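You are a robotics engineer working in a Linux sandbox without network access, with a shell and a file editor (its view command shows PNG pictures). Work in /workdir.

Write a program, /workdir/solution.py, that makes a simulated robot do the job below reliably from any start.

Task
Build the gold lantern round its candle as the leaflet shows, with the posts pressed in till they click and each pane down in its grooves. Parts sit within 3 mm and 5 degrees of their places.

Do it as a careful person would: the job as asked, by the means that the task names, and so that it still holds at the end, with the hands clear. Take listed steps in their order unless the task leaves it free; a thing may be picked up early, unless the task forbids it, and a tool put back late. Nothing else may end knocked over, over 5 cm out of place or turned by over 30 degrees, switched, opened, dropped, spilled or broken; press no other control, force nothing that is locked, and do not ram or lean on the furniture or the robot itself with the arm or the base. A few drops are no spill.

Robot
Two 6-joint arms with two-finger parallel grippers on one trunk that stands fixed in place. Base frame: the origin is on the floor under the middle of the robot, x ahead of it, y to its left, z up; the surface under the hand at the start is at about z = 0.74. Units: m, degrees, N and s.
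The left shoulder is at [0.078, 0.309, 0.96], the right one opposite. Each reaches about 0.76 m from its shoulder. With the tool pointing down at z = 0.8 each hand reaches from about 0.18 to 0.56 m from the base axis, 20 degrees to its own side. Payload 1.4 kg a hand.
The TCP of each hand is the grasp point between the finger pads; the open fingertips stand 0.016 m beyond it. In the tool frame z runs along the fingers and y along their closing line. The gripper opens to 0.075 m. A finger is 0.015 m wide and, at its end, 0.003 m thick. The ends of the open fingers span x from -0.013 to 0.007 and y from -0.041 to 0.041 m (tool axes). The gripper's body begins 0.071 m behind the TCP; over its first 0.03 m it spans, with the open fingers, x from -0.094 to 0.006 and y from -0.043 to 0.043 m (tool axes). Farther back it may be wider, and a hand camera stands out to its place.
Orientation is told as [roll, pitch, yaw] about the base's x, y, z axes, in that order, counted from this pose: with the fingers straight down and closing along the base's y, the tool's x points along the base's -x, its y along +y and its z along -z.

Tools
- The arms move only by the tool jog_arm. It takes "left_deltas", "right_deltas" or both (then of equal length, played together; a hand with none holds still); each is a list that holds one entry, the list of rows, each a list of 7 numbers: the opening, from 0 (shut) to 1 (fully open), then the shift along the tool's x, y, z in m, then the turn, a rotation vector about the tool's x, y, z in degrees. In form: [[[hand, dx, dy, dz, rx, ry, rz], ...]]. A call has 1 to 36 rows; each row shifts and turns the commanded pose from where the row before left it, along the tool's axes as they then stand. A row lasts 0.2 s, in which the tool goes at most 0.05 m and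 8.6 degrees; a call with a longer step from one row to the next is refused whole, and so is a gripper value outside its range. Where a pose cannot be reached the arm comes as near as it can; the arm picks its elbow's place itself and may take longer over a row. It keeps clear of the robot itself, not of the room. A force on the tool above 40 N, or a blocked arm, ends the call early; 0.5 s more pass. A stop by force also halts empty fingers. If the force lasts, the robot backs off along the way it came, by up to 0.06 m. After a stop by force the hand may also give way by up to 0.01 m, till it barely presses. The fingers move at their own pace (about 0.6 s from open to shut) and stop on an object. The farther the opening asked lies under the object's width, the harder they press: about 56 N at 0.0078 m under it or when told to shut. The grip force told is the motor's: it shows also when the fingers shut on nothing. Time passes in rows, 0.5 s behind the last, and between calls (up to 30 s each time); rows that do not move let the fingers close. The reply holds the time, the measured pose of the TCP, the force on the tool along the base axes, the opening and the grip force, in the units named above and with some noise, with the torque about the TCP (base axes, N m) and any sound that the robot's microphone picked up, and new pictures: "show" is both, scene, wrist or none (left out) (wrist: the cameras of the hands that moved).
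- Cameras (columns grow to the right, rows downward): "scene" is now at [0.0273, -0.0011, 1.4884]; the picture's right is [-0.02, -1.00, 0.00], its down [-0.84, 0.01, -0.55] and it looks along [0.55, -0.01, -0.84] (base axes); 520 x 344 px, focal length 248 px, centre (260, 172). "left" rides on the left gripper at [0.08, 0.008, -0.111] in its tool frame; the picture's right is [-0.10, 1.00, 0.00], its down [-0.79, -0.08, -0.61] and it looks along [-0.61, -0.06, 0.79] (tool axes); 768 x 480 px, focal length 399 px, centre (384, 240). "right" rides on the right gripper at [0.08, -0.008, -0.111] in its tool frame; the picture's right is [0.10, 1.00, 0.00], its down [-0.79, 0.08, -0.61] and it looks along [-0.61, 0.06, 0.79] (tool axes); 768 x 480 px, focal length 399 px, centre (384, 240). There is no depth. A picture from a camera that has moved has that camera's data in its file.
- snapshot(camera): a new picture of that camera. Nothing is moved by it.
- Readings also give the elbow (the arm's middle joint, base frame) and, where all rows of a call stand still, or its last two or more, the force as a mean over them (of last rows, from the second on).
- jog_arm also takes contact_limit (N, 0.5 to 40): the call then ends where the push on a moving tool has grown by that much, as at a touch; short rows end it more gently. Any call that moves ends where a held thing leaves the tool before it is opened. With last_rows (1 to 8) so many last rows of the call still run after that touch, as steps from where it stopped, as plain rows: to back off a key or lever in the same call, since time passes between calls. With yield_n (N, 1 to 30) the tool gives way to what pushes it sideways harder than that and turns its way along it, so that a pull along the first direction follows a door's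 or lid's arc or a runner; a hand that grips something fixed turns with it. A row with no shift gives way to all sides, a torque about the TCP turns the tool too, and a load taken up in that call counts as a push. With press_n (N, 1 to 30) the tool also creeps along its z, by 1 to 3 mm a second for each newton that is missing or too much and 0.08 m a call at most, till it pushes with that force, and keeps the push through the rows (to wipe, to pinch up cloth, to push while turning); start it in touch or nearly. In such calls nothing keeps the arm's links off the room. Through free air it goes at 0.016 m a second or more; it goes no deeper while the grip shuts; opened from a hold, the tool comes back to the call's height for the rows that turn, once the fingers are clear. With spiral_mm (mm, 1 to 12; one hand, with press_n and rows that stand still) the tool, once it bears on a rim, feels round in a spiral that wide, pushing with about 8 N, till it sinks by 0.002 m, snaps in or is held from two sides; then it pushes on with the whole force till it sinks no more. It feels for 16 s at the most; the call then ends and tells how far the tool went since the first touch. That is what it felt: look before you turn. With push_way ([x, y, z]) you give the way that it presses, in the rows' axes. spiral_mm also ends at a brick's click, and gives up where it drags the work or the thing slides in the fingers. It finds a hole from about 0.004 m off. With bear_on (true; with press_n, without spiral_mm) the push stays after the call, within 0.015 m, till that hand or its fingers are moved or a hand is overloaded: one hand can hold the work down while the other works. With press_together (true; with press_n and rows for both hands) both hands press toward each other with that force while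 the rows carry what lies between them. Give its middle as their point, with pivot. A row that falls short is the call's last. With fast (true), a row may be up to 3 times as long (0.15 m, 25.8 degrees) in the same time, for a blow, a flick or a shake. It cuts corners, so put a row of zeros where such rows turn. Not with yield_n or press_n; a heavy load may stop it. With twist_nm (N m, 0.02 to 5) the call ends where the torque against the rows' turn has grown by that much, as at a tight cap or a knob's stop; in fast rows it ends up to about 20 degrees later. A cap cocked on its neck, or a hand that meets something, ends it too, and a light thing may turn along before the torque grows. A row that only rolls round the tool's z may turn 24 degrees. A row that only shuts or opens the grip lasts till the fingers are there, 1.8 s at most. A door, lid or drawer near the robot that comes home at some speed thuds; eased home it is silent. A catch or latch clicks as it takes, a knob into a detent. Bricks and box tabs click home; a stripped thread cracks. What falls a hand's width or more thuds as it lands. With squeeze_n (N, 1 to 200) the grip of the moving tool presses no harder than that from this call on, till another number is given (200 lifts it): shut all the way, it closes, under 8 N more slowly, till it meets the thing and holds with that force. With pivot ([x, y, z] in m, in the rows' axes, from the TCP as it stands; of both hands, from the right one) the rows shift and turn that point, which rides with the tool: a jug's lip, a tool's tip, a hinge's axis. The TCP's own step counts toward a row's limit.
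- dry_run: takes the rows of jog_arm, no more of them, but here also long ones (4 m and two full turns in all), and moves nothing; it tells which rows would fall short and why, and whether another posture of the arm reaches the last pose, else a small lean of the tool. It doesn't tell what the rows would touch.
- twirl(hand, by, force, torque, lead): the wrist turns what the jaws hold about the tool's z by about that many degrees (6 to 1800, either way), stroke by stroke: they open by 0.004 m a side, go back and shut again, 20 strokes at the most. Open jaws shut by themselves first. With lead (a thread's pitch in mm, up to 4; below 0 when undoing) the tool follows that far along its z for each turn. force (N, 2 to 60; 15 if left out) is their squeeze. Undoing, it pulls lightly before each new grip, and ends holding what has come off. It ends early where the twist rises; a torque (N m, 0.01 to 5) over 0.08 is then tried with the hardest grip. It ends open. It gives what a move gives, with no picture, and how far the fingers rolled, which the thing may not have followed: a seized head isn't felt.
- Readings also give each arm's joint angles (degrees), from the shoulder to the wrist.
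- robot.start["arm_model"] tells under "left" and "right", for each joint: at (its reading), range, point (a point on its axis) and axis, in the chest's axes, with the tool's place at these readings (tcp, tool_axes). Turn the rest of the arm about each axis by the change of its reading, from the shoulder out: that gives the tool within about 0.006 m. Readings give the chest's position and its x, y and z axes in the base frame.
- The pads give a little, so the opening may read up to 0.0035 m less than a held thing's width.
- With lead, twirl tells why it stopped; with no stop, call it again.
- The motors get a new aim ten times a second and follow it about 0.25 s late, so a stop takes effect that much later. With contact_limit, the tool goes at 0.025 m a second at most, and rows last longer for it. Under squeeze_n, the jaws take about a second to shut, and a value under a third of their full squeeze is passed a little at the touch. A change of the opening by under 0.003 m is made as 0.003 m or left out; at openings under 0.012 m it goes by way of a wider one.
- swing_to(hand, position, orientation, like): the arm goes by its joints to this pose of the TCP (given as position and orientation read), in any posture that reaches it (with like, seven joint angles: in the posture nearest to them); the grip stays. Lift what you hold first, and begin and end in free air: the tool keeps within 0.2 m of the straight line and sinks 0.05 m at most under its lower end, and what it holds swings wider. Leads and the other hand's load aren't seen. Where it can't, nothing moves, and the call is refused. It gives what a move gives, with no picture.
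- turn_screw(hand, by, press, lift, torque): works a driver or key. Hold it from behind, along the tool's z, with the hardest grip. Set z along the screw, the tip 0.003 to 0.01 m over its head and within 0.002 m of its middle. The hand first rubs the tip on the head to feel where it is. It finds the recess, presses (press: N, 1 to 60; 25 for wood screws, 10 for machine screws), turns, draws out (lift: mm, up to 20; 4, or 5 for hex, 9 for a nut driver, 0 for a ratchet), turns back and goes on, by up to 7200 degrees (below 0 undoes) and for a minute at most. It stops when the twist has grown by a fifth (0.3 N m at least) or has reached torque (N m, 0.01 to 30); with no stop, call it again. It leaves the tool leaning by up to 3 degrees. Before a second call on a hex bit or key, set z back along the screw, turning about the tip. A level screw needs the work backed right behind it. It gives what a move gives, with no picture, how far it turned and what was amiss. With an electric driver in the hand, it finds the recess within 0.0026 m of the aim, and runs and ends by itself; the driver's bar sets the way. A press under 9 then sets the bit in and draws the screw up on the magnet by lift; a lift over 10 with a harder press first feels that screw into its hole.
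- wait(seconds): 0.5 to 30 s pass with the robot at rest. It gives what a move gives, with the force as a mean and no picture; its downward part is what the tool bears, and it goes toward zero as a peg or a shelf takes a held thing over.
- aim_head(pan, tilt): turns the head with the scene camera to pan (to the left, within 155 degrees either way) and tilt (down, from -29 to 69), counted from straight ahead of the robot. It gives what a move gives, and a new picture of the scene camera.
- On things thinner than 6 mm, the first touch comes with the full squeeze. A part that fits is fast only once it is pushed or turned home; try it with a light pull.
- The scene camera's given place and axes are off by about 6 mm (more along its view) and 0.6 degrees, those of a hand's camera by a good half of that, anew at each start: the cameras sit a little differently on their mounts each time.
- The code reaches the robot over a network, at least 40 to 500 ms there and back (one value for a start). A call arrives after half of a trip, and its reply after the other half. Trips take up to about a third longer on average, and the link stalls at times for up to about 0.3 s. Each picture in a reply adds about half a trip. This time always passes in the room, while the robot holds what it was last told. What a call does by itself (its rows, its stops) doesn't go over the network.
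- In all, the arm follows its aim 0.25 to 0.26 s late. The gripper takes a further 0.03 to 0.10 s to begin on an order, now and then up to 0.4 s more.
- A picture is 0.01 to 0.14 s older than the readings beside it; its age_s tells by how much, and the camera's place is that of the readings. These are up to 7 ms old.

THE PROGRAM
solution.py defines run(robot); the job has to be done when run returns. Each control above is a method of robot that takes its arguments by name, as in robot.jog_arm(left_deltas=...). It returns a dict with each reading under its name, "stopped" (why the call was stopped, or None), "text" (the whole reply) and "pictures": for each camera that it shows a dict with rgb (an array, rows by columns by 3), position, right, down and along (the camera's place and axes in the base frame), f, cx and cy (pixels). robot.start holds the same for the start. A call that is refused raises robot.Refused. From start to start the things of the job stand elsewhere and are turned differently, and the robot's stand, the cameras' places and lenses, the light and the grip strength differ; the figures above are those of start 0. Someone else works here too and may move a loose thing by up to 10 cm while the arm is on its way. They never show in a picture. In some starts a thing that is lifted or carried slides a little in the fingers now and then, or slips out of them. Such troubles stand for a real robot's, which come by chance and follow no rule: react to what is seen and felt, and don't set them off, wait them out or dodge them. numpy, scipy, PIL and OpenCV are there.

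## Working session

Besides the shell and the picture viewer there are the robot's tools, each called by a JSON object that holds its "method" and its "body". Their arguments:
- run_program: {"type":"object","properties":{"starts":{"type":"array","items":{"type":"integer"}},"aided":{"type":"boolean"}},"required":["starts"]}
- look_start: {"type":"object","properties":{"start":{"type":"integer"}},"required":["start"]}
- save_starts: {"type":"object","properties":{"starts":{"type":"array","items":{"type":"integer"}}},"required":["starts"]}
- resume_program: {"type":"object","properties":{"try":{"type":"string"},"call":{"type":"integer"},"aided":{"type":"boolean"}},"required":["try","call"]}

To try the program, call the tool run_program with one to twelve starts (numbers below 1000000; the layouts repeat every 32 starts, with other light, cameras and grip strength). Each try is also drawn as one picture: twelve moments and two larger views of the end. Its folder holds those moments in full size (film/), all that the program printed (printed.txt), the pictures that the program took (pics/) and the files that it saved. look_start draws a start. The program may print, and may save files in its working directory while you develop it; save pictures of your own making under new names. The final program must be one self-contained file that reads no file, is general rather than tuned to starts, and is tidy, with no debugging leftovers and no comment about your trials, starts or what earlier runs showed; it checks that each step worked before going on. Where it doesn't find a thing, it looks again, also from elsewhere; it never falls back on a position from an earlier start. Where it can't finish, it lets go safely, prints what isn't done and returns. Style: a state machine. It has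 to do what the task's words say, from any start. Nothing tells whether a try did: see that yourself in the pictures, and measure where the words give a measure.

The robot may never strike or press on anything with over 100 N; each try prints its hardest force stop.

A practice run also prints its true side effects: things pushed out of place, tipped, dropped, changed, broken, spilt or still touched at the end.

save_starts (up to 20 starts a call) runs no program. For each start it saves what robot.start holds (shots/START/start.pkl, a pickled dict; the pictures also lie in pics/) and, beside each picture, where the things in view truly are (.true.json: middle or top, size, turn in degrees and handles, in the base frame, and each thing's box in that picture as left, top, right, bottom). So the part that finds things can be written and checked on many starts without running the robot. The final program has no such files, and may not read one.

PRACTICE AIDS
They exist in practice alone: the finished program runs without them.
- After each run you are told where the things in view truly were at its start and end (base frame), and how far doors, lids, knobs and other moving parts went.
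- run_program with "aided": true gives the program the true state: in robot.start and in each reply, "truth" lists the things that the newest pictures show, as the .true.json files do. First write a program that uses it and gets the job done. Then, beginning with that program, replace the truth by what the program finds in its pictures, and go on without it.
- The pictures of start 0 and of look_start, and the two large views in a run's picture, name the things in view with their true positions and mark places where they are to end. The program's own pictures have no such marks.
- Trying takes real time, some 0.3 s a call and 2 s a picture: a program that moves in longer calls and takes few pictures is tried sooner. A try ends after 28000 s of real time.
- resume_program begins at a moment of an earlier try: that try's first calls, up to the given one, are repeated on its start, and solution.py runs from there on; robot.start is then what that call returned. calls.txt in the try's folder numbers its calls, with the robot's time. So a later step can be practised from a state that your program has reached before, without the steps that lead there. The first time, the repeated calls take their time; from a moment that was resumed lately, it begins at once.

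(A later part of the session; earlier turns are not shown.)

View /workdir/view/survey1.png

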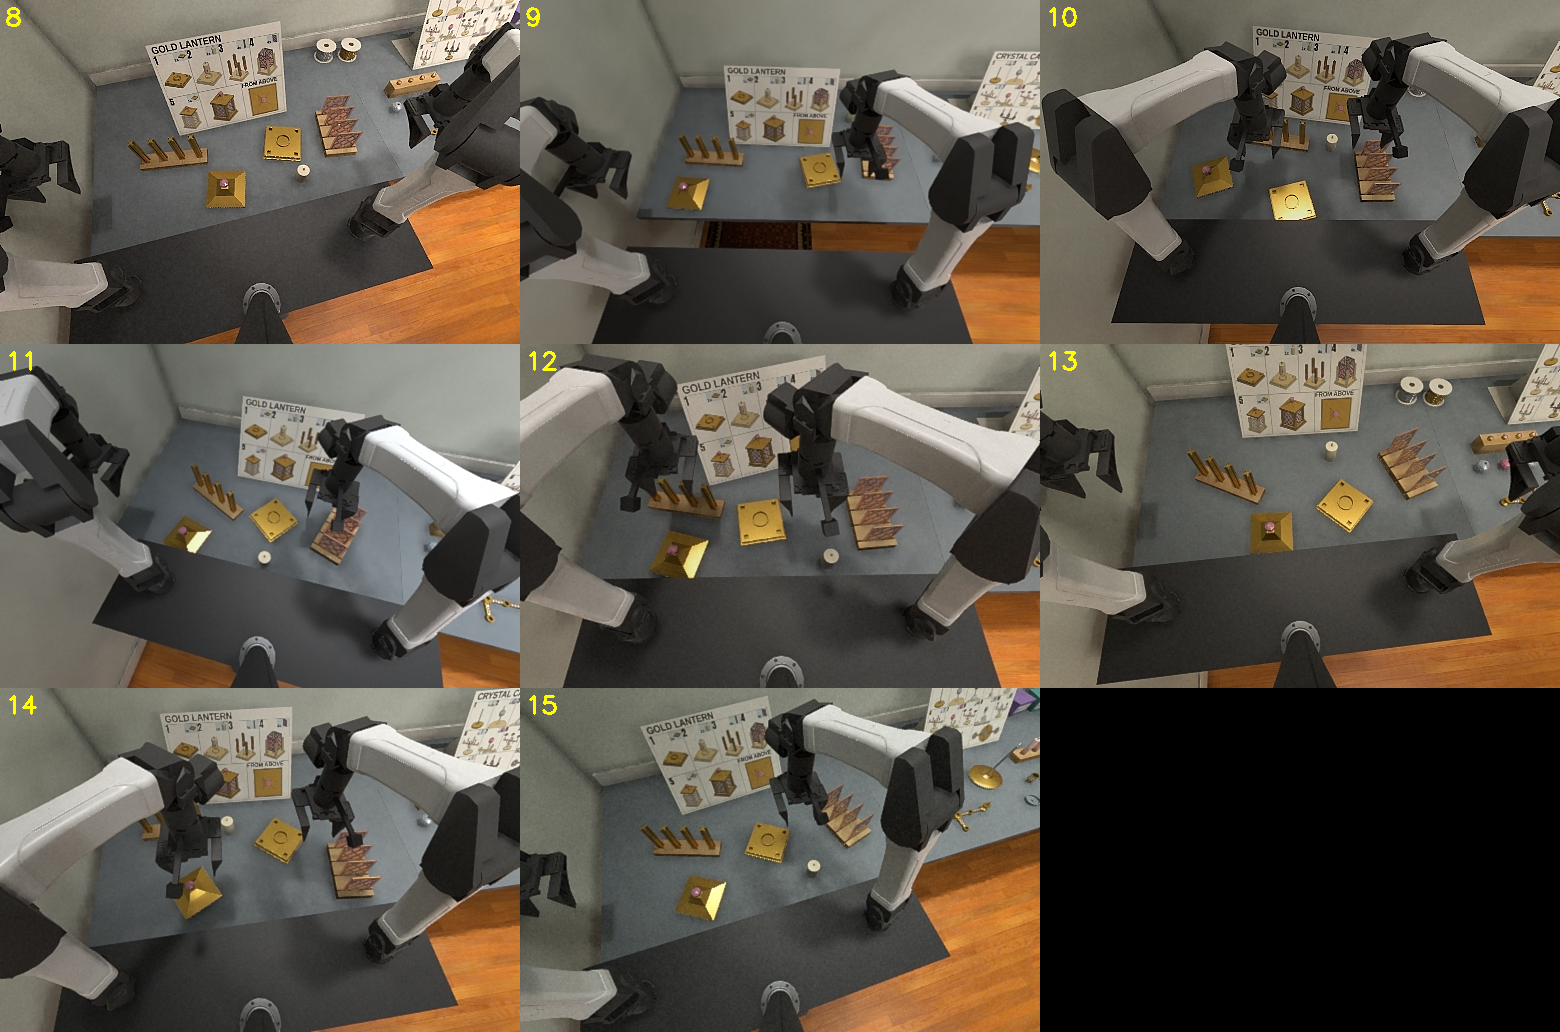

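```bash
cd /workdir; cat > dev/lib0.py <<'E'
import numpy as np, pickle, time, os
from scipy.spatial.transform import Rotation as Rot
R0=np.diag([-1.,1,-1])
def rpy2R(o): return Rot.from_euler('xyz',o,degrees=True).as_matrix()@R0
def R2rpy(R): return Rot.from_matrix(R@R0).as_euler('xyz',degrees=True)
class A:
    def __init__(s,robot,side):
        s.r=robot;s.side=side;s.last=robot.start;s.g=1.0
        s.p=np.array(s.last[side+'_position']);s.R=rpy2R(s.last[side+'_orientation'])
    def meas(s): return np.array(s.last[s.side+'_position']),rpy2R(s.last[s.side+'_orientation'])
    def rows(s,p,R,step=0.04,rstep=8):
        p0,Ra=s.p,s.R
        rv=Rot.from_matrix(Ra.T@R).as_rotvec(degrees=True)
        n=int(max(1,np.ceil(np.linalg.norm(p-p0)/step),np.ceil(np.linalg.norm(rv)/rstep)))
        out=[];Rc=Ra
        for i in range(n):
            out.append([s.g,*(Rc.T@(p-p0)/n),*(rv/n)])
            Rc=Rc@Rot.from_rotvec(rv/n,degrees=True).as_matrix()
        return [[float(x) for x in r] for r in out]
    def go(s,p,o=None,step=0.04,**k):
        R=s.R if o is None else (rpy2R(o) if np.size(o)==3 else o)
        p=np.array(p,float)
        rows=s.rows(p,R,step)
        while rows:
            s.last=s.r.jog_arm(**{s.side+'_deltas':[rows[:36]]},**k); rows=rows[36:]
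        s.p,s.R=p,R
        l=s.last
        print(s.side,'cmd',np.round(p,4),np.round(R2rpy(R),1),'got',l[s.side+'_position'],l[s.side+'_orientation'],'F',l[s.side+'_ft_force'],'q',l[s.side+'_joint angles'],l['stopped'],'t',l['t'])
        return l
E
cat > dev/exp1.py <<'E'
def run(robot):
    print(os.getcwd(), dir(robot))
    L=A(robot,'left');R=A(robot,'right')
    log=[]
    def snap(c):
        r=robot.snapshot(camera=c); log.append(r); return r
    print(robot.start.keys())
    r=R.go([0.45,0.0,1.0],[0,-20,0]); print(r['text']); print(snap('right')['text'])
    r=R.go([0.55,0.02,1.02],[0,-35,0]); snap('right')
    r=R.go([0.55,0.02,1.02],[0,-10,0]); snap('right')
    r=R.go([0.50,-0.085,0.90],[0,0,0]); snap('right')
    r=R.go([0.50,-0.085,0.82],[0,0,0]); snap('right')
    r=R.go([0.50,-0.085,0.79],[0,0,0]); snap('right')
    r=R.go([0.50,-0.085,0.95],[0,0,0])
    r=R.go([0.32,-0.32,0.92],[0,0,0]); snap('right')
    r=R.go([0.32,-0.32,0.90],[0,0,-80]); snap('right')
    r=R.go([0.32,-0.32,0.98],[0,0,0])
    r=L.go([0.55,0.22,0.96],[0,-15,0]); snap('left')
    r=L.go([0.635,0.215,0.905],[0,-15,0]); snap('left')
    r=L.go([0.58,0.215,0.905],[0,-15,0]); snap('left')
    r=L.go([0.44,0.224,0.86],[0,0,0]); snap('left')
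    r=L.go([0.47,0.077,0.86],[0,0,0]); snap('left')
    r=L.go([0.35,0.3,0.96],[0,0,0]); snap('scene')
    pickle.dump(log,open('log.pkl','wb'))
E
cat dev/lib0.py dev/exp1.py > solution.py
```

```text
(no output)
```

{"method": "run_program", "body": {"starts": [0], "aided": true}}

```text
start 0: the program ran to its end; ended at 33 s after 30 calls; force stops 0; side effects: none; picture: runs/004_start0/film.png
truly, at the start (base frame, m): lantern base middle [0.507, -0.085, 0.754], turned 8.0 degrees; lantern candle middle [0.47, 0.077, 0.78], turned 45.0 degrees; lantern roof middle [0.458, 0.224, 0.776], turned -162.0 degrees; trellis pane middle [0.307, -0.315, 0.804], turned -96.0 degrees; trellis pane middle [0.357, -0.32, 0.804], turned -96.0 degrees; trellis pane middle [0.407, -0.325, 0.804], turned -96.0 degrees; trellis pane middle [0.456, -0.33, 0.804], turned -96.0 degrees; lantern post middle [0.635, 0.245, 0.813], turned -90.0 degrees; lantern post middle [0.636, 0.185, 0.813], turned -90.0 degrees; lantern post middle [0.636, 0.125, 0.813], turned -90.0 degrees; lantern post middle [0.636, 0.065, 0.813], turned -90.0 degrees; slotted block middle [0.382, -0.323, 0.753], turned -96.0 degrees
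truly, at the end (base frame, m): lantern base middle [0.507, -0.085, 0.754], turned 8.0 degrees; lantern candle middle [0.47, 0.077, 0.78], turned 45.0 degrees; lantern roof middle [0.458, 0.224, 0.776], turned -162.0 degrees; trellis pane middle [0.297, -0.425, 0.785], turned 84.0 degrees; trellis pane middle [0.357, -0.32, 0.804], turned -96.0 degrees; trellis pane middle [0.407, -0.325, 0.804], turned -96.0 degrees; trellis pane middle [0.456, -0.33, 0.804], turned -96.0 degrees; lantern post middle [0.635, 0.245, 0.813], turned -90.0 degrees; lantern post middle [0.636, 0.185, 0.813], turned -90.0 degrees; lantern post middle [0.636, 0.125, 0.813], turned -90.0 degrees; lantern post middle [0.636, 0.065, 0.813], turned -90.0 degrees; slotted block middle [0.382, -0.323, 0.753], turned -96.0 degrees; large crystal ball middle [0.51, -0.625, 0.757], turned -90.0 degrees
aken
right cmd [0.55 0.02 1.02] [  0. -35.   0.] got [0.452, -0.009, 0.9974] [0.4, -20.8, -0.1] F [2.4, 2.1, 0.0] q [37.8, 52.0, 0.0, 24.1, 86.9, 102.3, 36.0] None t 3.2
right cmd [0.55 0.02 1.02] [  0. -10.   0.] got [0.4519, -0.0091, 1.0002] [0.5, -20.9, -0.2] F [-1.2, -0.4, -0.1] q [37.8, 53.1, 0.0, 21.3, 88.5, 102.3, 36.0] None t 4.5
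right cmd [ 0.5   -0.085  0.9  ] [0. 0. 0.] got [0.4246, -0.1128, 0.8701] [0.2, -10.9, -0.1] F [2.3, 0.9, -0.3] q [26.4, 33.1, 0.0, 86.0, 51.1, 94.7, 26.1] None t 6.6
right cmd [ 0.5   -0.085  0.82 ] [0. 0. 0.] got [0.4395, -0.113, 0.7945] [0.2, -11.2, -0.1] F [-1.8, -1.2, -0.1] q [25.5, 41.9, 0.0, 89.6, 38.2, 94.6, 25.2] None t 8.3
right cmd [ 0.5   -0.085  0.79 ] [0. 0. 0.] got [0.4439, -0.112, 0.776] [0.6, -11.1, 0.1] F [-4.6, -3.2, 6.9] q [25.2, 44.7, 0.0, 89.3, 35.7, 94.1, 24.7] None t 9.6
right cmd [ 0.5   -0.085  0.95 ] [0. 0. 0.] got [0.4133, -0.113, 0.9177] [0.3, -10.4, 0.1] F [-1.2, 0.4, -0.4] q [27.0, 29.1, 0.0, 81.2, 60.3, 94.4, 26.5] None t 11.4
right cmd [ 0.32 -0.32  0.92] [0. 0. 0.] got [0.2464, -0.3502, 0.8552] [-0.7, -11.9, 0.4] F [0.5, 0.3, -0.2] q [-13.9, -12.4, 0.0, 144.2, 36.5, 87.7, -14.0] None t 13.9
right cmd [ 0.32 -0.32  0.9 ] [  0.   0. -80.] got [0.2486, -0.3472, 0.8333] [10.5, -1.5, -79.5] F [0.0, 0.5, -0.5] q [-28.9, -9.9, 0.0, 149.9, 30.9, 84.5, 50.9] None t 17.3
right cmd [ 0.32 -0.32  0.98] [0. 0. 0.] got [0.2349, -0.3473, 0.9135] [0.4, -10.7, -0.1] F [-1.6, 0.0, -0.5] q [-14.5, -19.1, 0.0, 134.7, 54.2, 86.9, -14.3] None t 20.9
left cmd [0.55 0.22 0.96] [  0. -15.   0.] got [0.5485, 0.2225, 0.9594] [-0.1, -14.9, 0.0] F [-0.2, 0.5, -0.1] q [9.0, 60.6, 0.0, 16.5, 88.1, 92.2, 8.7] None t 23.4
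left cmd [0.635 0.215 0.905] [  0. -15.   0.] got [0.5513, 0.2214, 0.959] [-0.2, -15.5, 0.0] F [-1.1, 0.8, -0.1] q [9.0, 60.5, 0.0, 16.7, 87.4, 92.2, 8.7] None t 24.7
left cmd [0.58  0.215 0.905] [  0. -15.   0.] got [0.4956, 0.2223, 0.9513] [0.0, -14.3, 0.0] F [3.2, -0.1, 0.1] q [10.1, 35.9, 0.0, 63.0, 67.1, 92.5, 9.7] None t 26.2
left cmd [0.44  0.224 0.86 ] [0. 0. 0.] got [0.3565, 0.2291, 0.9131] [0.3, -0.2, 0.0] F [2.7, 0.1, 0.6] q [11.9, 18.0, 0.0, 98.9, 62.9, 90.3, 11.9] None t 28.1
left cmd [0.47  0.077 0.86 ] [0. 0. 0.] got [0.3872, 0.0832, 0.9143] [-0.1, -0.6, -0.1] F [-2.9, 2.2, 0.3] q [30.4, 36.2, 0.0, 71.6, 71.6, 90.2, 30.2] None t 30.0
left cmd [0.35 0.3  0.96] [0. 0. 0.] got [0.2688, 0.3033, 1.0113] [0.3, -0.4, 0.1] F [0.7, 0.6, 2.3] q [-0.5, -4.3, 0.0, 101.5, 82.3, 90.3, -0.5] None t 32.5
```

```bash
cd /workdir; ls -R runs/004_start0 | head -80; head -70 runs/004_start0/printed.txt | cut -c1-600; cat runs/004_start0/calls.txt | cut -c1-200 | head
```

```text
runs/004_start0:
calls.txt
film
film.png
log.pkl
pics
printed.txt
solution.py

runs/004_start0/film:
00_0s.png
01_7s.png
02_7s.png
03_14s.png
04_21s.png
05_21s.png
06_26s.png
07_26s.png
08_32s.png
09_33s.png
10_33s.png
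11_33s.png

runs/004_start0/pics:
000_left.json
000_left.png
000_right.json
000_right.png
000_scene.json
000_scene.png
002_right.json
002_right.png
004_right.json
004_right.png
006_right.json
006_right.png
009_right.json
009_right.png
011_right.json
011_right.png
013_right.json
013_right.png
017_right.json
017_right.png
019_right.json
019_right.png
023_left.json
023_left.png
025_left.json
025_left.png
028_left.json
028_left.png
030_left.json
030_left.png
032_left.json
032_left.png
035_scene.json
035_scene.png
/workdir/runs/004_start0 ['Refused', '__class__', '__delattr__', '__dict__', '__dir__', '__doc__', '__eq__', '__firstlineno__', '__format__', '__ge__', '__getattr__', '__getattribute__', '__getstate__', '__gt__', '__hash__', '__init__', '__init_subclass__', '__le__', '__lt__', '__module__', '__ne__', '__new__', '__reduce__', '__reduce_ex__', '__repr__', '__setattr__', '__sizeof__', '__static_attributes__', '__str__', '__subclasshook__', '__weakref__', '_answer', '_n', 'start']
dict_keys(['stopped', 'text', 't', 'left_position', 'left_orientation', 'left_ft_force', 'left_moment', 'left_opening', 'left_gripper_force', 'left_joint angles', 'left_elbow', 'right_position', 'right_orientation', 'right_ft_force', 'right_moment', 'right_opening', 'right_gripper_force', 'right_joint angles', 'right_elbow', 'chest position', 'chest axes', 'head pan, tilt', 'truth', 'pictures', 'arm_model'])
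right cmd [0.45 0.   1.  ] [  0. -20.   0.] got [0.4439, -0.011, 0.9964] [0.3, -19.0, 0.0] F [3.0, 2.0, 0.4] q [37.8, 50.6, 0.0, 26.8, 87.1, 101.3, 36.2] None t 2.0
t: 2.0
left_position: [0.2755, 0.4415, 0.9641]
left_orientation: [0.8, -0.1, 0.1]
left_ft_force: [0.1, 0.0, -0.7]
left_moment: [0.03, 0.0, 0.01]
left_opening: 0.0749
left_gripper_force: 0.1
left_joint angles: [-28.3, 4.8, 0.0, 103.2, 71.5, 90.6, -28.2]
left_elbow: [0.097, 0.3201, 1.223]
right_position: [0.4439, -0.011, 0.9964]
right_orientation: [0.3, -19.0, 0.0]
right_ft_force: [3.0, 2.0, 0.4]
right_moment: [0.0, 0.02, 0.0]
right_opening: 0.0749
right_gripper_force: 0.1
right_joint angles: [37.8, 50.6, 0.0, 26.8, 87.1, 101.3, 36.2]
right_elbow: [0.237, -0.1632, 1.1271]
right hand out of reach, approached as far as the arm can: row 6 (row 6: joint 4 at its end (1 is at the shoulder); short by 0.013 m and 1.0 degrees)
right joints allow a turn about the tool's z of: [80.0, 0.0]
chest position: [0.0, -0.0, 0.9601]
chest axes: [[1.0, 0.0, 0.0], [0.0, 1.0, 0.0], [0.0, 0.0, 1.0]]
head pan, tilt: [-0.9, 56.9]
taken
right cmd [0.55 0.02 1.02] [  0. -35.   0.] got [0.452, -0.009, 0.9974] [0.4, -20.8, -0.1] F [2.4, 2.1, 0.0] q [37.8, 52.0, 0.0, 24.1, 86.9, 102.3, 36.0] None t 3.2
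right cmd [0.55 0.02 1.02] [  0. -10.   0.] got [0.4519, -0.0091, 1.0002] [0.5, -20.9, -0.2] F [-1.2, -0.4, -0.1] q [37.8, 53.1, 0.0, 21.3, 88.5, 102.3, 36.0] None t 4.5
right cmd [ 0.5   -0.085  0.9  ] [0. 0. 0.] got [0.4246, -0.1128, 0.8701] [0.2, -10.9, -0.1] F [2.3, 0.9, -0.3] q [26.4, 33.1, 0.0, 86.0, 51.1, 94.7, 26.1] None t 6.6
right cmd [ 0.5   -0.085  0.82 ] [0. 0. 0.] got [0.4395, -0.113, 0.7945] [0.2, -11.2, -0.1] F [-1.8, -1.2, -0.1] q [25.5, 41.9, 0.0, 89.6, 38.2, 94.6, 25.2] None t 8.3
right cmd [ 0.5   -0.085  0.79 ] [0. 0. 0.] got [0.4439, -0.112, 0.776] [0.6, -11.1, 0.1] F [-4.6, -3.2, 6.9] q [25.2, 44.7, 0.0, 89.3, 35.7, 94.1, 24.7] None t 9.6
right cmd [ 0.5   -0.085  0.95 ] [0. 0. 0.] got [0.4133, -0.113, 0.9177] [0.3, -10.4, 0.1] F [-1.2, 0.4, -0.4] q [27.0, 29.1, 0.0, 81.2, 60.3, 94.4, 26.5] None t 11.4
right cmd [ 0.32 -0.32  0.92] [0. 0. 0.] got [0.2464, -0.3502, 0.8552] [-0.7, -11.9, 0.4] F [0.5, 0.3, -0.2] q [-13.9, -12.4, 0.0, 144.2, 36.5, 87.7, -14.0] None t 13.9
right cmd [ 0.32 -0.32  0.9 ] [  0.   0. -80.] got [0.2486, -0.3472, 0.8333] [10.5, -1.5, -79.5] F [0.0, 0.5, -0.5] q [-28.9, -9.9, 0.0, 149.9, 30.9, 84.5, 50.9] None t 17.3
right cmd [ 0.32 -0.32  0.98] [0. 0. 0.] got [0.2349, -0.3473, 0.9135] [0.4, -10.7, -0.1] F [-1.6, 0.0, -0.5] q [-14.5, -19.1, 0.0, 134.7, 54.2, 86.9, -14.3] None t 20.9
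left cmd [0.55 0.22 0.96] [  0. -15.   0.] got [0.5485, 0.2225, 0.9594] [-0.1, -14.9, 0.0] F [-0.2, 0.5, -0.1] q [9.0, 60.6, 0.0, 16.5, 88.1, 92.2, 8.7] None t 23.4
left cmd [0.635 0.215 0.905] [  0. -15.   0.] got [0.5513, 0.2214, 0.959] [-0.2, -15.5, 0.0] F [-1.1, 0.8, -0.1] q [9.0, 60.5, 0.0, 16.7, 87.4, 92.2, 8.7] None t 24.7
left cmd [0.58  0.215 0.905] [  0. -15.   0.] got [0.4956, 0.2223, 0.9513] [0.0, -14.3, 0.0] F [3.2, -0.1, 0.1] q [10.1, 35.9, 0.0, 63.0, 67.1, 92.5, 9.7] None t 26.2
left cmd [0.44  0.224 0.86 ] [0. 0. 0.] got [0.3565, 0.2291, 0.9131] [0.3, -0.2, 0.0] F [2.7, 0.1, 0.6] q [11.9, 18.0, 0.0, 98.9, 62.9, 90.3, 11.9] None t 28.1
left cmd [0.47  0.077 0.86 ] [0. 0. 0.] got [0.3872, 0.0832, 0.9143] [-0.1, -0.6, -0.1] F [-2.9, 2.2, 0.3] q [30.4, 36.2, 0.0, 71.6, 71.6, 90.2, 30.2] None t 30.0
left cmd [0.35 0.3  0.96] [0. 0. 0.] got [0.2688, 0.3033, 1.0113] [0.3, -0.4, 0.1] F [0.7, 0.6, 2.3] q [-0.5, -4.3, 0.0, 101.5, 82.3, 90.3, -0.5] None t 32.5
1 2.0 s jog_arm
2 2.2 s snapshot
3 3.2 s jog_arm
4 3.5 s snapshot
5 4.5 s jog_arm
6 4.7 s snapshot
7 6.6 s jog_arm
8 6.8 s snapshot
9 8.3 s jog_arm
10 8.5 s snapshot
```

View /workdir/runs/004_start0/film.png

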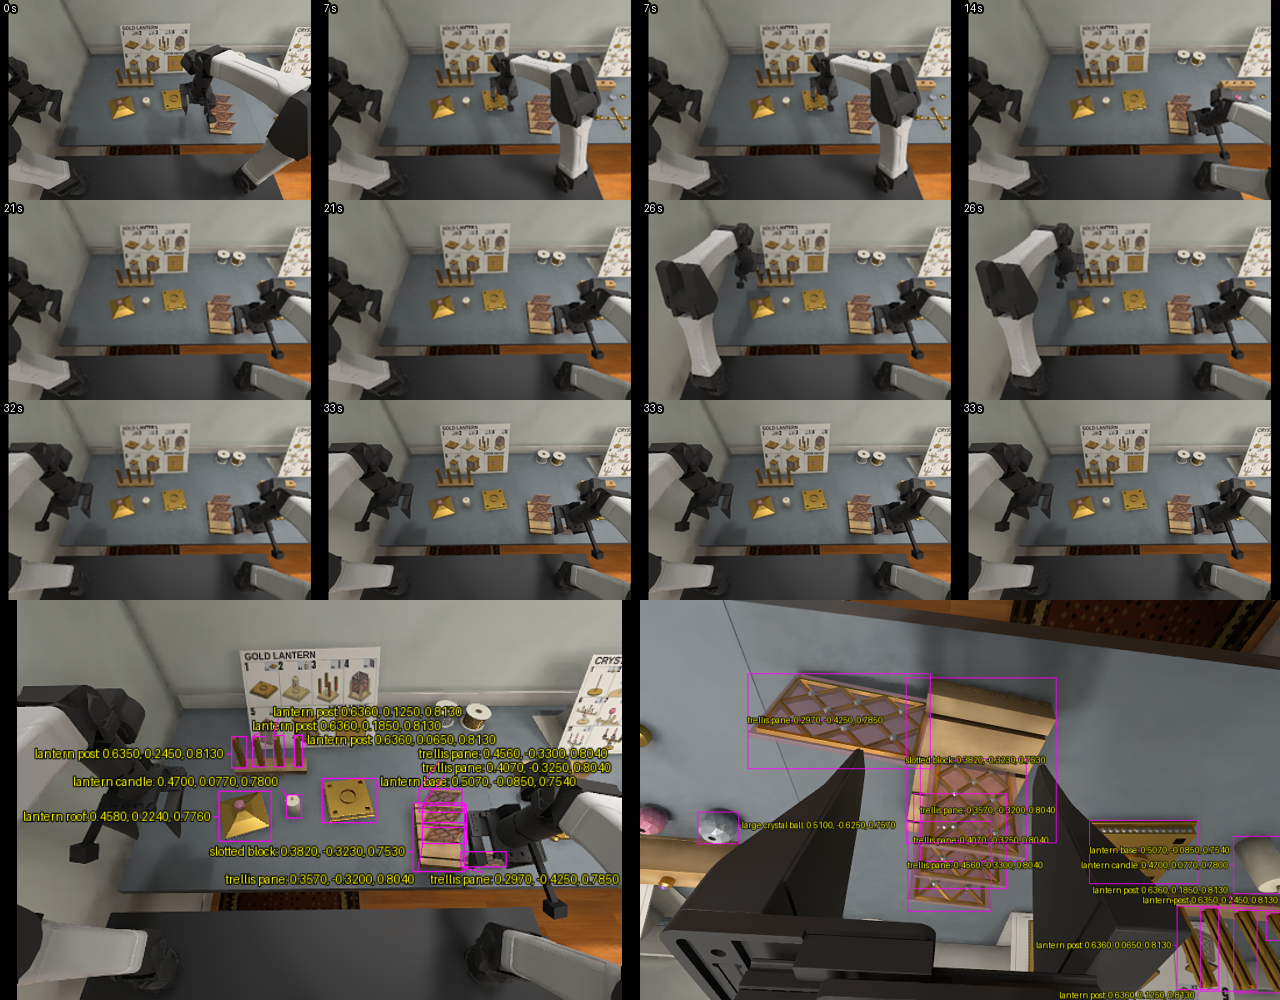

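```bash
cd /workdir; cat > dev/mont.py <<'E'
import sys,cv2,numpy as np
# usage: mont.py out cols scale files...
out,cols,sc=sys.argv[1],int(sys.argv[2]),float(sys.argv[3])
ims=[]
for f in sys.argv[4:]:
    a=cv2.imread(f)
    if 'scene' not in f and 'film' not in f and 'noflip' not in f: a=a[::-1,::-1]
    a=cv2.resize(a,None,fx=sc,fy=sc,interpolation=cv2.INTER_CUBIC if sc>1 else cv2.INTER_AREA)
    cv2.putText(a,f.split('/')[-1][:-4],(4,16),0,0.5,(0,255,255),1)
    ims.append(a)
H=max(a.shape[0] for a in ims);W=max(a.shape[1] for a in ims)
ims=[cv2.copyMakeBorder(a,0,H-a.shape[0],0,W-a.shape[1],0) for a in ims]
while len(ims)%cols: ims.append(ims[0]*0)
cv2.imwrite(out,np.vstack([np.hstack(ims[i:i+cols]) for i in range(0,len(ims),cols)]))
E
P=runs/004_start0/pics; python3 dev/mont.py view/a.png 2 1 $P/002_right.png $P/009_right.png $P/011_right.png $P/017_right.png $P/023_left.png $P/030_left.png
```

```text
(no output)
```

View /workdir/view/a.png

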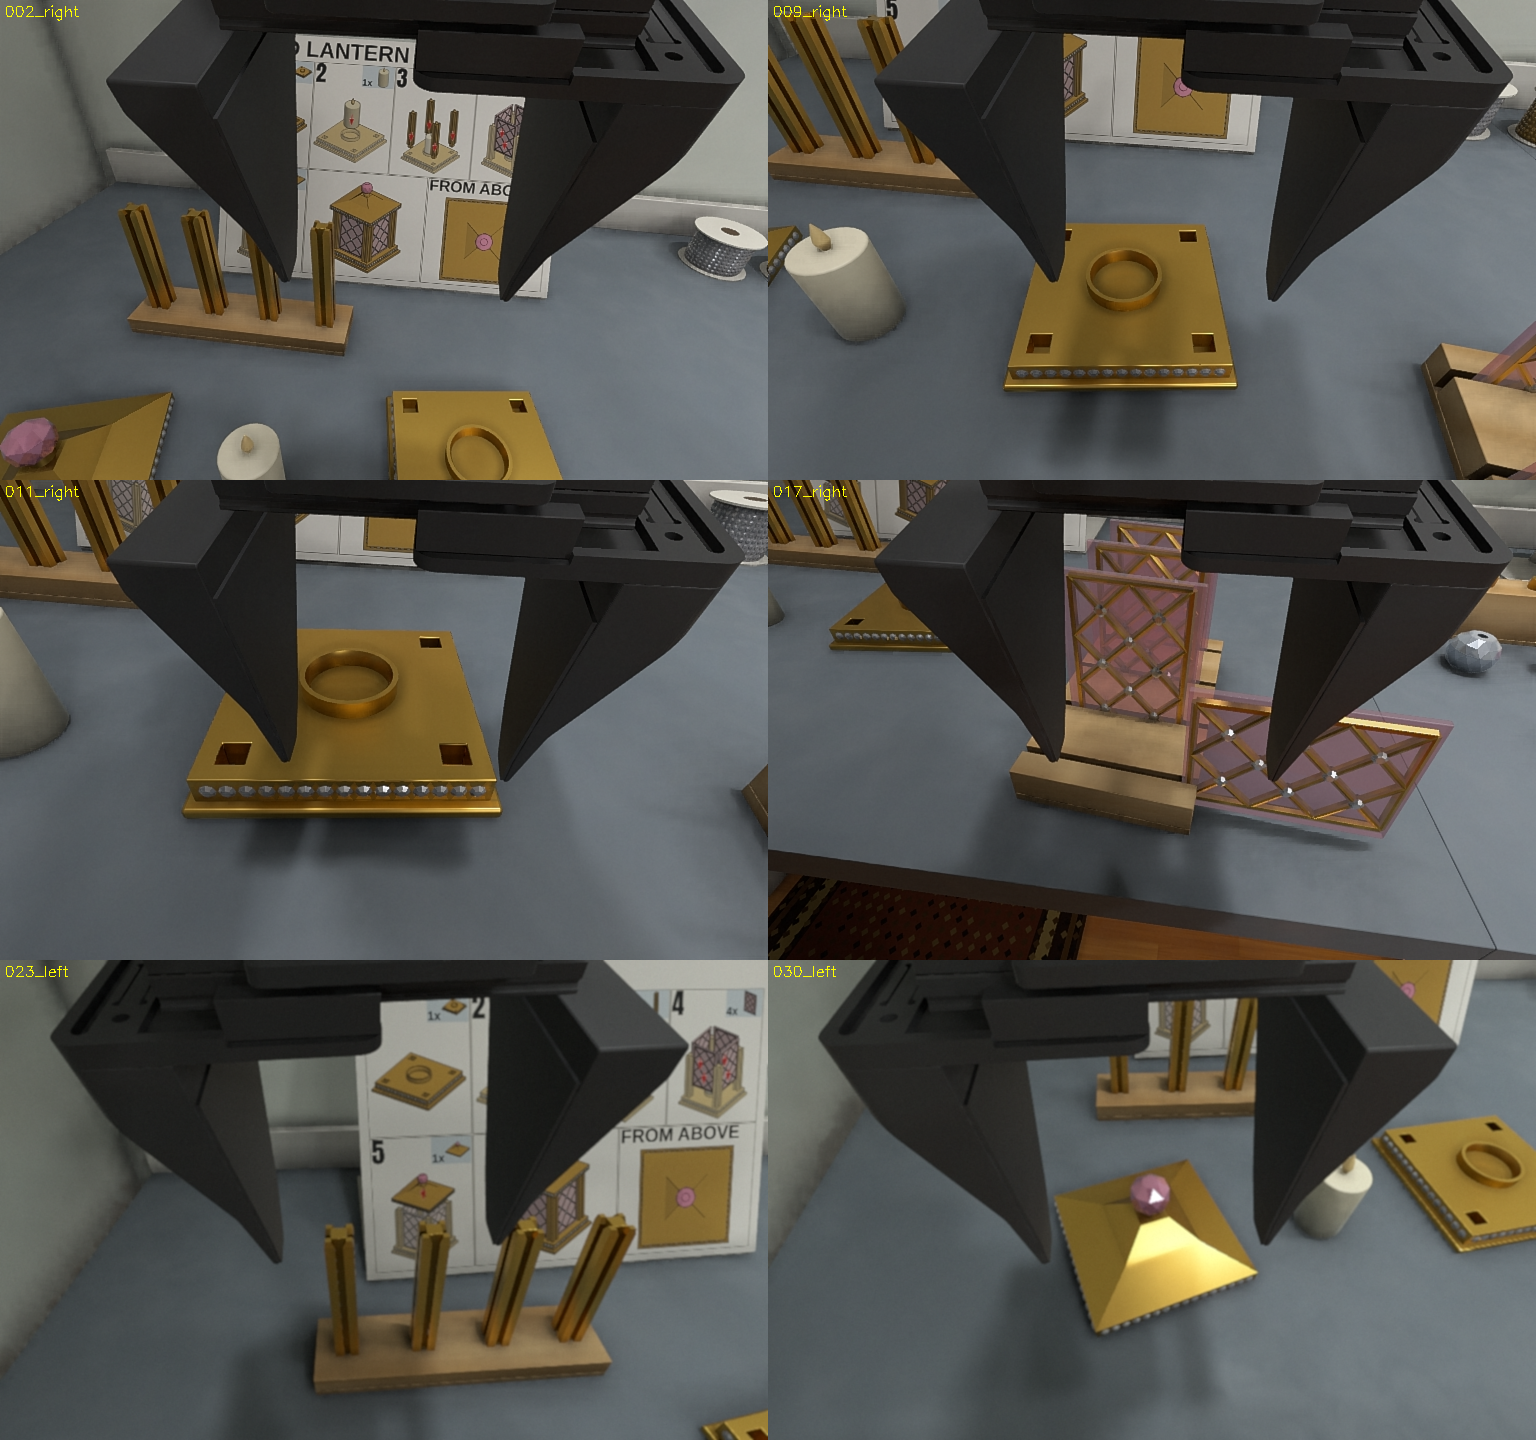

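```bash
cd /workdir; cat > dev/kin0.py <<'E'
import numpy as np,pickle
from scipy.spatial.transform import Rotation as Rot
np.set_printoptions(precision=4,suppress=True,linewidth=160)
for s in (0,4,9):
  d=pickle.load(open(f'shots/{s}/start.pkl','rb'))
  for side in('left','right'):
    m=d['arm_model'][side]
    at=np.array(m['at']);P=np.array(m['point']);Ax=np.array(m['axis'])
    tcp=np.array(m['tcp']);TA=np.array(m['tool_axes']).T
    # bring to zero-ish config: q=[0,0,0,90,90,90,0]
    q=np.array([0,0,0,90,90,90,0.])
    R=np.eye(3);t=np.zeros(3);pts=[];axs=[]
    for i in range(7):
        if i==2: continue
        pts.append(R@P[i]+t);axs.append(R@Ax[i])
        Ri=Rot.from_rotvec(Ax[i]/np.linalg.norm(Ax[i])*(q[i]-at[i]),degrees=True).as_matrix()
        t=t+R@(P[i]-Ri@P[i]);R=R@Ri
    print(s,side);print(np.hstack([pts,axs]));print(R@tcp+t,(R@TA).T.ravel())
E
python3 dev/kin0.py
```

```text
0 left
[[ 0.06    0.3    -0.0409  0.      0.     -1.    ]
 [ 0.08    0.3     0.      0.      1.      0.    ]
 [ 0.08    0.3     0.264   0.      1.      0.    ]
 [ 0.325   0.2999  0.324   0.      1.     -0.    ]
 [ 0.3645  0.3     0.25    1.     -0.     -0.    ]
 [ 0.325   0.3     0.2147 -0.     -0.0001  1.    ]]
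[0.281  0.3    0.0837] [-1.     -0.0001 -0.     -0.      1.      0.0001  0.      0.0001 -1.    ]
0 right
[[ 0.06   -0.3    -0.0409  0.      0.      1.    ]
 [ 0.08   -0.3     0.     -0.      1.      0.    ]
 [ 0.08   -0.2999  0.264  -0.      1.     -0.    ]
 [ 0.325  -0.2999  0.324  -0.      1.     -0.    ]
 [ 0.3645 -0.3     0.25   -1.     -0.      0.    ]
 [ 0.3251 -0.3     0.2147 -0.0001 -0.     -1.    ]]
[ 0.281  -0.3     0.0837] [-1.     -0.0001  0.0001 -0.0001  1.     -0.     -0.0001 -0.     -1.    ]
4 left
[[ 0.06    0.3    -0.0409  0.      0.     -1.    ]
 [ 0.08    0.3     0.      0.0001  1.      0.    ]
 [ 0.08    0.3     0.264   0.0001  1.      0.    ]
 [ 0.325   0.3     0.3241  0.0001  1.     -0.    ]
 [ 0.3645  0.3     0.2501  1.     -0.0001  0.    ]
 [ 0.325   0.3     0.2148  0.      0.      1.    ]]
[0.2809 0.3    0.0838] [-1. -0.  0. -0.  1. -0. -0. -0. -1.]
4 right
[[ 0.06   -0.3    -0.0409  0.      0.      1.    ]
 [ 0.08   -0.3     0.      0.      1.      0.    ]
 [ 0.08   -0.3     0.264   0.      1.      0.    ]
 [ 0.325  -0.2999  0.324   0.      1.      0.    ]
 [ 0.3645 -0.3     0.25   -1.      0.0001 -0.    ]
 [ 0.3251 -0.3     0.2147  0.     -0.     -1.    ]]
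[ 0.281  -0.3     0.0837] [-1.      0.0001  0.      0.0001  1.     -0.      0.     -0.     -1.    ]
9 left
[[ 0.06    0.3    -0.0409  0.      0.     -1.    ]
 [ 0.08    0.3     0.      0.0001  1.      0.    ]
 [ 0.08    0.2999  0.264   0.0001  1.      0.    ]
 [ 0.325   0.2999  0.324   0.0001  1.     -0.    ]
 [ 0.3645  0.3     0.2499  1.     -0.0001 -0.0001]
 [ 0.325   0.3     0.2147  0.0001  0.      1.    ]]
[0.281  0.3    0.0837] [-1.      0.0001  0.0001  0.0001  1.     -0.     -0.0001 -0.     -1.    ]
9 right
[[ 0.06   -0.3    -0.0409  0.      0.      1.    ]
 [ 0.08   -0.2999  0.      0.0001  1.      0.    ]
 [ 0.08   -0.3     0.264   0.0001  1.      0.    ]
 [ 0.325  -0.3     0.324   0.0001  1.     -0.    ]
 [ 0.3645 -0.3     0.25   -1.      0.      0.    ]
 [ 0.325  -0.3001  0.2147 -0.     -0.0001 -1.    ]]
[ 0.281  -0.3     0.0837] [-1.     -0.      0.     -0.      1.     -0.0001 -0.     -0.0001 -1.    ]
```

```bash
cd /workdir; cat > dev/kin.py <<'E'
import numpy as np
from scipy.spatial.transform import Rotation as Rot
R0=np.diag([-1.,1,-1])
def rpy2R(o): return Rot.from_euler('xyz',o,degrees=True).as_matrix()@R0
LO=np.array([-148,-88,2,-88,2,-118.]);HI=np.array([173,118,175,88,178,118.])
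def ik(side,p,R):
    s=1 if side=='left' else -1
    w=np.asarray(p)-0.1663*R[:,2]-0.044*R[:,0]-[0.06,0.3*s,0.96]
    az=np.arctan2(w[1],w[0]);c,sn=np.cos(az),np.sin(az)
    Rl=np.array([[c,sn,0],[-sn,c,0],[0,0,1]])@R
    z=Rl[:,2];phi=np.arctan2(-z[0],-z[2]);b=np.arcsin(np.clip(z[1],-1,1))
    u=np.hypot(w[0],w[1])-0.02+0.074*np.sin(phi);h=w[2]+0.074*np.cos(phi)
    l1,l2=0.264,np.hypot(.245,.06);d=np.hypot(u,h)
    k=(d*d-l1*l1-l2*l2)/(2*l1*l2)
    if abs(k)>1: return None
    e=np.arccos(k)
    sh=np.arctan2(u,h)-np.arctan2(l2*np.sin(e),l1+l2*np.cos(e))
    el=np.degrees(e+np.arctan2(.06,.245))
    wr=np.degrees(phi-sh)-el+180
    M=(Rot.from_euler('xy',[b,phi]).as_matrix()).T@Rl@R0
    roll=np.degrees(np.arctan2(M[1,0],M[0,0]))
    return np.array([-s*np.degrees(az),np.degrees(sh),el,wr,90+s*np.degrees(b),s*roll])
def margin(side,p,R):
    q=ik(side,p,R)
    if q is None: return -99
    lo=LO.copy();lo[2]=16
    return min((q-lo).min(),(HI-q).min())
if __name__=='__main__':
    np.set_printoptions(precision=1,suppress=True,linewidth=160)
    print(ik('left',[0.2755,0.4415,0.9641],rpy2R([.7,-.1,.1])))
    print(ik('right',[0.4439,-0.011,0.9964],rpy2R([.3,-19,0])))
    print(ik('right',[0.2486,-0.3472,0.8333],rpy2R([10.5,-1.5,-79.5])))
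    for z in (0.76,0.8,0.85,0.88,0.9,0.92,0.95,0.98,1.0,1.02,1.05):
        o=[]
        for pit in (10,0,-10,-20,-30,-45,-60,-90):
            ok=[r for r in np.arange(0.05,0.9,0.005) if margin('left',[0.06+r,0.3,z],rpy2R([0,pit,0]))>3]
            o.append('%4d: %.2f-%.2f'%(pit,min(ok),max(ok)) if ok else '%4d:    -     '%pit)
        print(z,'\t',*o)
E
python3 dev/kin.py
```

```text
[-28.3   4.8 103.1  71.6  90.6 -28.2]
[ 37.8  50.8  26.5  87.3 101.3  36.2]
[-28.9  -9.9 149.9  30.9  84.5  50.9]
0.76 	   10: 0.05-0.44    0: 0.07-0.49  -10: 0.11-0.53  -20: 0.15-0.57  -30: 0.20-0.61  -45: 0.26-0.67  -60: 0.32-0.72  -90: 0.59-0.75
0.8 	   10: 0.05-0.44    0: 0.05-0.48  -10: 0.07-0.52  -20: 0.12-0.57  -30: 0.17-0.61  -45: 0.25-0.67  -60: 0.30-0.72  -90: 0.58-0.76
0.85 	   10: 0.05-0.41    0: 0.05-0.47  -10: 0.05-0.51  -20: 0.05-0.55  -30: 0.07-0.60  -45: 0.20-0.66  -60: 0.29-0.71  -90: 0.54-0.77
0.88 	   10: 0.05-0.40    0: 0.05-0.45  -10: 0.05-0.50  -20: 0.05-0.55  -30: 0.06-0.59  -45: 0.13-0.66  -60: 0.27-0.71  -90: 0.51-0.77
0.9 	   10: 0.05-0.38    0: 0.05-0.44  -10: 0.05-0.50  -20: 0.05-0.54  -30: 0.05-0.58  -45: 0.12-0.65  -60: 0.18-0.71  -90: 0.48-0.77
0.92 	   10: 0.05-0.36    0: 0.05-0.43  -10: 0.05-0.49  -20: 0.05-0.53  -30: 0.05-0.58  -45: 0.11-0.64  -60: 0.18-0.70  -90: 0.44-0.77
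0.95 	   10: 0.05-0.32    0: 0.05-0.40  -10: 0.05-0.47  -20: 0.05-0.52  -30: 0.05-0.56  -45: 0.09-0.63  -60: 0.16-0.70  -90: 0.35-0.77
0.98 	   10: 0.12-0.25    0: 0.08-0.36  -10: 0.07-0.44  -20: 0.06-0.50  -30: 0.06-0.55  -45: 0.09-0.62  -60: 0.14-0.69  -90: 0.33-0.77
1.0 	   10:    -         0: 0.12-0.33  -10: 0.09-0.42  -20: 0.07-0.49  -30: 0.06-0.54  -45: 0.09-0.61  -60: 0.12-0.68  -90: 0.31-0.76
1.02 	   10:    -         0: 0.19-0.25  -10: 0.12-0.39  -20: 0.09-0.47  -30: 0.07-0.52  -45: 0.09-0.60  -60: 0.12-0.67  -90: 0.24-0.76
1.05 	   10:    -         0:    -       -10: 0.18-0.33  -20: 0.12-0.44  -30: 0.09-0.50  -45: 0.09-0.58  -60: 0.12-0.65  -90: 0.22-0.75
```

```bash
cd /workdir; cat > dev/lib1.py <<'E'
import pickle,time,os
def R2rpy(R): return Rot.from_matrix(R@R0).as_euler('xyz',degrees=True)
def Rz(a): return Rot.from_euler('z',a,degrees=True).as_matrix()
def Ry(a): return Rot.from_euler('y',a,degrees=True).as_matrix()
def Rx(a): return Rot.from_euler('x',a,degrees=True).as_matrix()
def tool(yaw,tilt=0,side=0): return Rz(yaw)@Ry(-tilt)@Rx(side)@R0
LOG=[]
class A:
    def __init__(s,robot,side):
        s.r=robot;s.side=side;s.last=robot.start;s.g=1.0
        s.p=np.array(s.last[side+'_position']);s.R=rpy2R(s.last[side+'_orientation'])
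    def az(s,p): return np.degrees(np.arctan2(p[1]-(.3 if s.side=='left' else -.3),p[0]-.06))
    def meas(s): return np.array(s.last[s.side+'_position']),rpy2R(s.last[s.side+'_orientation'])
    def rows(s,p,R,step=0.04,rstep=8):
        p0,Ra=s.p,s.R
        rv=Rot.from_matrix(Ra.T@R).as_rotvec(degrees=True)
        n=int(max(1,np.ceil(np.linalg.norm(p-p0)/step),np.ceil(np.linalg.norm(rv)/rstep)))
        out=[];Rc=Ra
        for i in range(n):
            out.append([s.g,*(Rc.T@(p-p0)/n),*(rv/n)])
            Rc=Rc@Rot.from_rotvec(rv/n,degrees=True).as_matrix()
            if margin(s.side,p0+(p-p0)*(i+1)/n,Rc)<1: print('UNREACHABLE',p,R2rpy(R),ik(s.side,p0+(p-p0)*(i+1)/n,Rc)); return None
        return [[float(x) for x in r] for r in out]
    def go(s,p,R=None,step=0.04,hold=0,rebase=False,**k):
        if rebase: s.p,s.R=s.meas()
        R=s.R if R is None else R
        p=np.array(p,float)
        rows=s.rows(p,R,step)
        if rows is None: return None
        rows+=[[s.g,0,0,0,0,0,0]]*hold
        while rows:
            s.last=s.r.jog_arm(**{s.side+'_deltas':[rows[:36]]},**k); rows=rows[36:]
        s.p,s.R=p,R
        l=s.last;pm,Rm=s.meas()
        extra=[x for x in l['text'].split('\n') if not x.startswith(('left_','right_','chest','head','t:','right joints','left joints'))]
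        print(s.side[0],'cmd',np.round(p,4),'err',np.round((pm-p)*1000,1),np.round(Rot.from_matrix(Rm@R.T).as_rotvec(degrees=True),1),'F',l[s.side+'_ft_force'],'op',l[s.side+'_opening'],l[s.side+'_gripper_force'],l['stopped'],'t',l['t'],extra or '')
        return l
    def grip(s,g,**k):
        s.g=g; return s.go(s.p,**k)
    def snap(s,cam=None,tag=''):
        r=s.r.snapshot(camera=cam or s.side); d=dict(r);d['tag']=tag;d['last']={k:v for k,v in s.last.items() if k!='pictures'};LOG.append(d);return r
def save(): pickle.dump(LOG,open('log.pkl','wb'))
def things(r,name): return [t for t in r['truth'] if t['name']==name]
E
cat > dev/exp2.py <<'E'
def run(robot):
    L=A(robot,'left');R=A(robot,'right')
    print(robot.start['truth'][:2])
    b=np.array([0.363,-0.038,0.76])
    R.go([0.30,-0.08,0.95],tool(40,10)); r=R.snap(); print(r.keys())
    for k in range(6): R.go(R.p+[0.001,0,0])
    for k in range(8): R.go(R.p-[0.001,0,0])
    for k in range(6): R.go(R.p+[0,0,-0.001])
    for k in range(6): R.go(R.p+[0,0,0.001])
    for k in range(6): R.go(R.p+[0,0.001,0])
    R.go(R.p,hold=10)
    R.go(R.p,hold=10)
    for yaw,tilt,back,z in [(40,0,0,0.9),(40,-10,-0.03,0.86),(40,20,0.06,0.86),(40,30,0.06,0.82),(40,10,0.0,0.81),(0,10,0.0,0.85),(90,10,0,0.88),(120,0,0,0.9),(40,20,0,0.97)]:
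        p=b-Rz(yaw)@[back,0,0];p[2]=z
        if R.go(p,tool(yaw,tilt)): R.snap()
    R.go([0.28,-0.3,0.98],tool(0,10))
    L.go([0.3,0.1,0.97],tool(-40,10))
    for yaw,tilt,back,z in [(-40,0,0,0.9),(-40,20,0.06,0.86),(-40,30,0.06,0.82),(-40,10,0.0,0.81),(0,10,0.0,0.85),(-90,10,0,0.88),(-40,20,0,0.97)]:
        p=b-Rz(yaw)@[back,0,0];p[2]=z
        if L.go(p,tool(yaw,tilt)): L.snap()
    save()
E
sed '/^if __name__/,$d' dev/kin.py > dev/kin_.py; cat dev/kin_.py dev/lib1.py dev/exp2.py > solution.py
```

```text
(no output)
```

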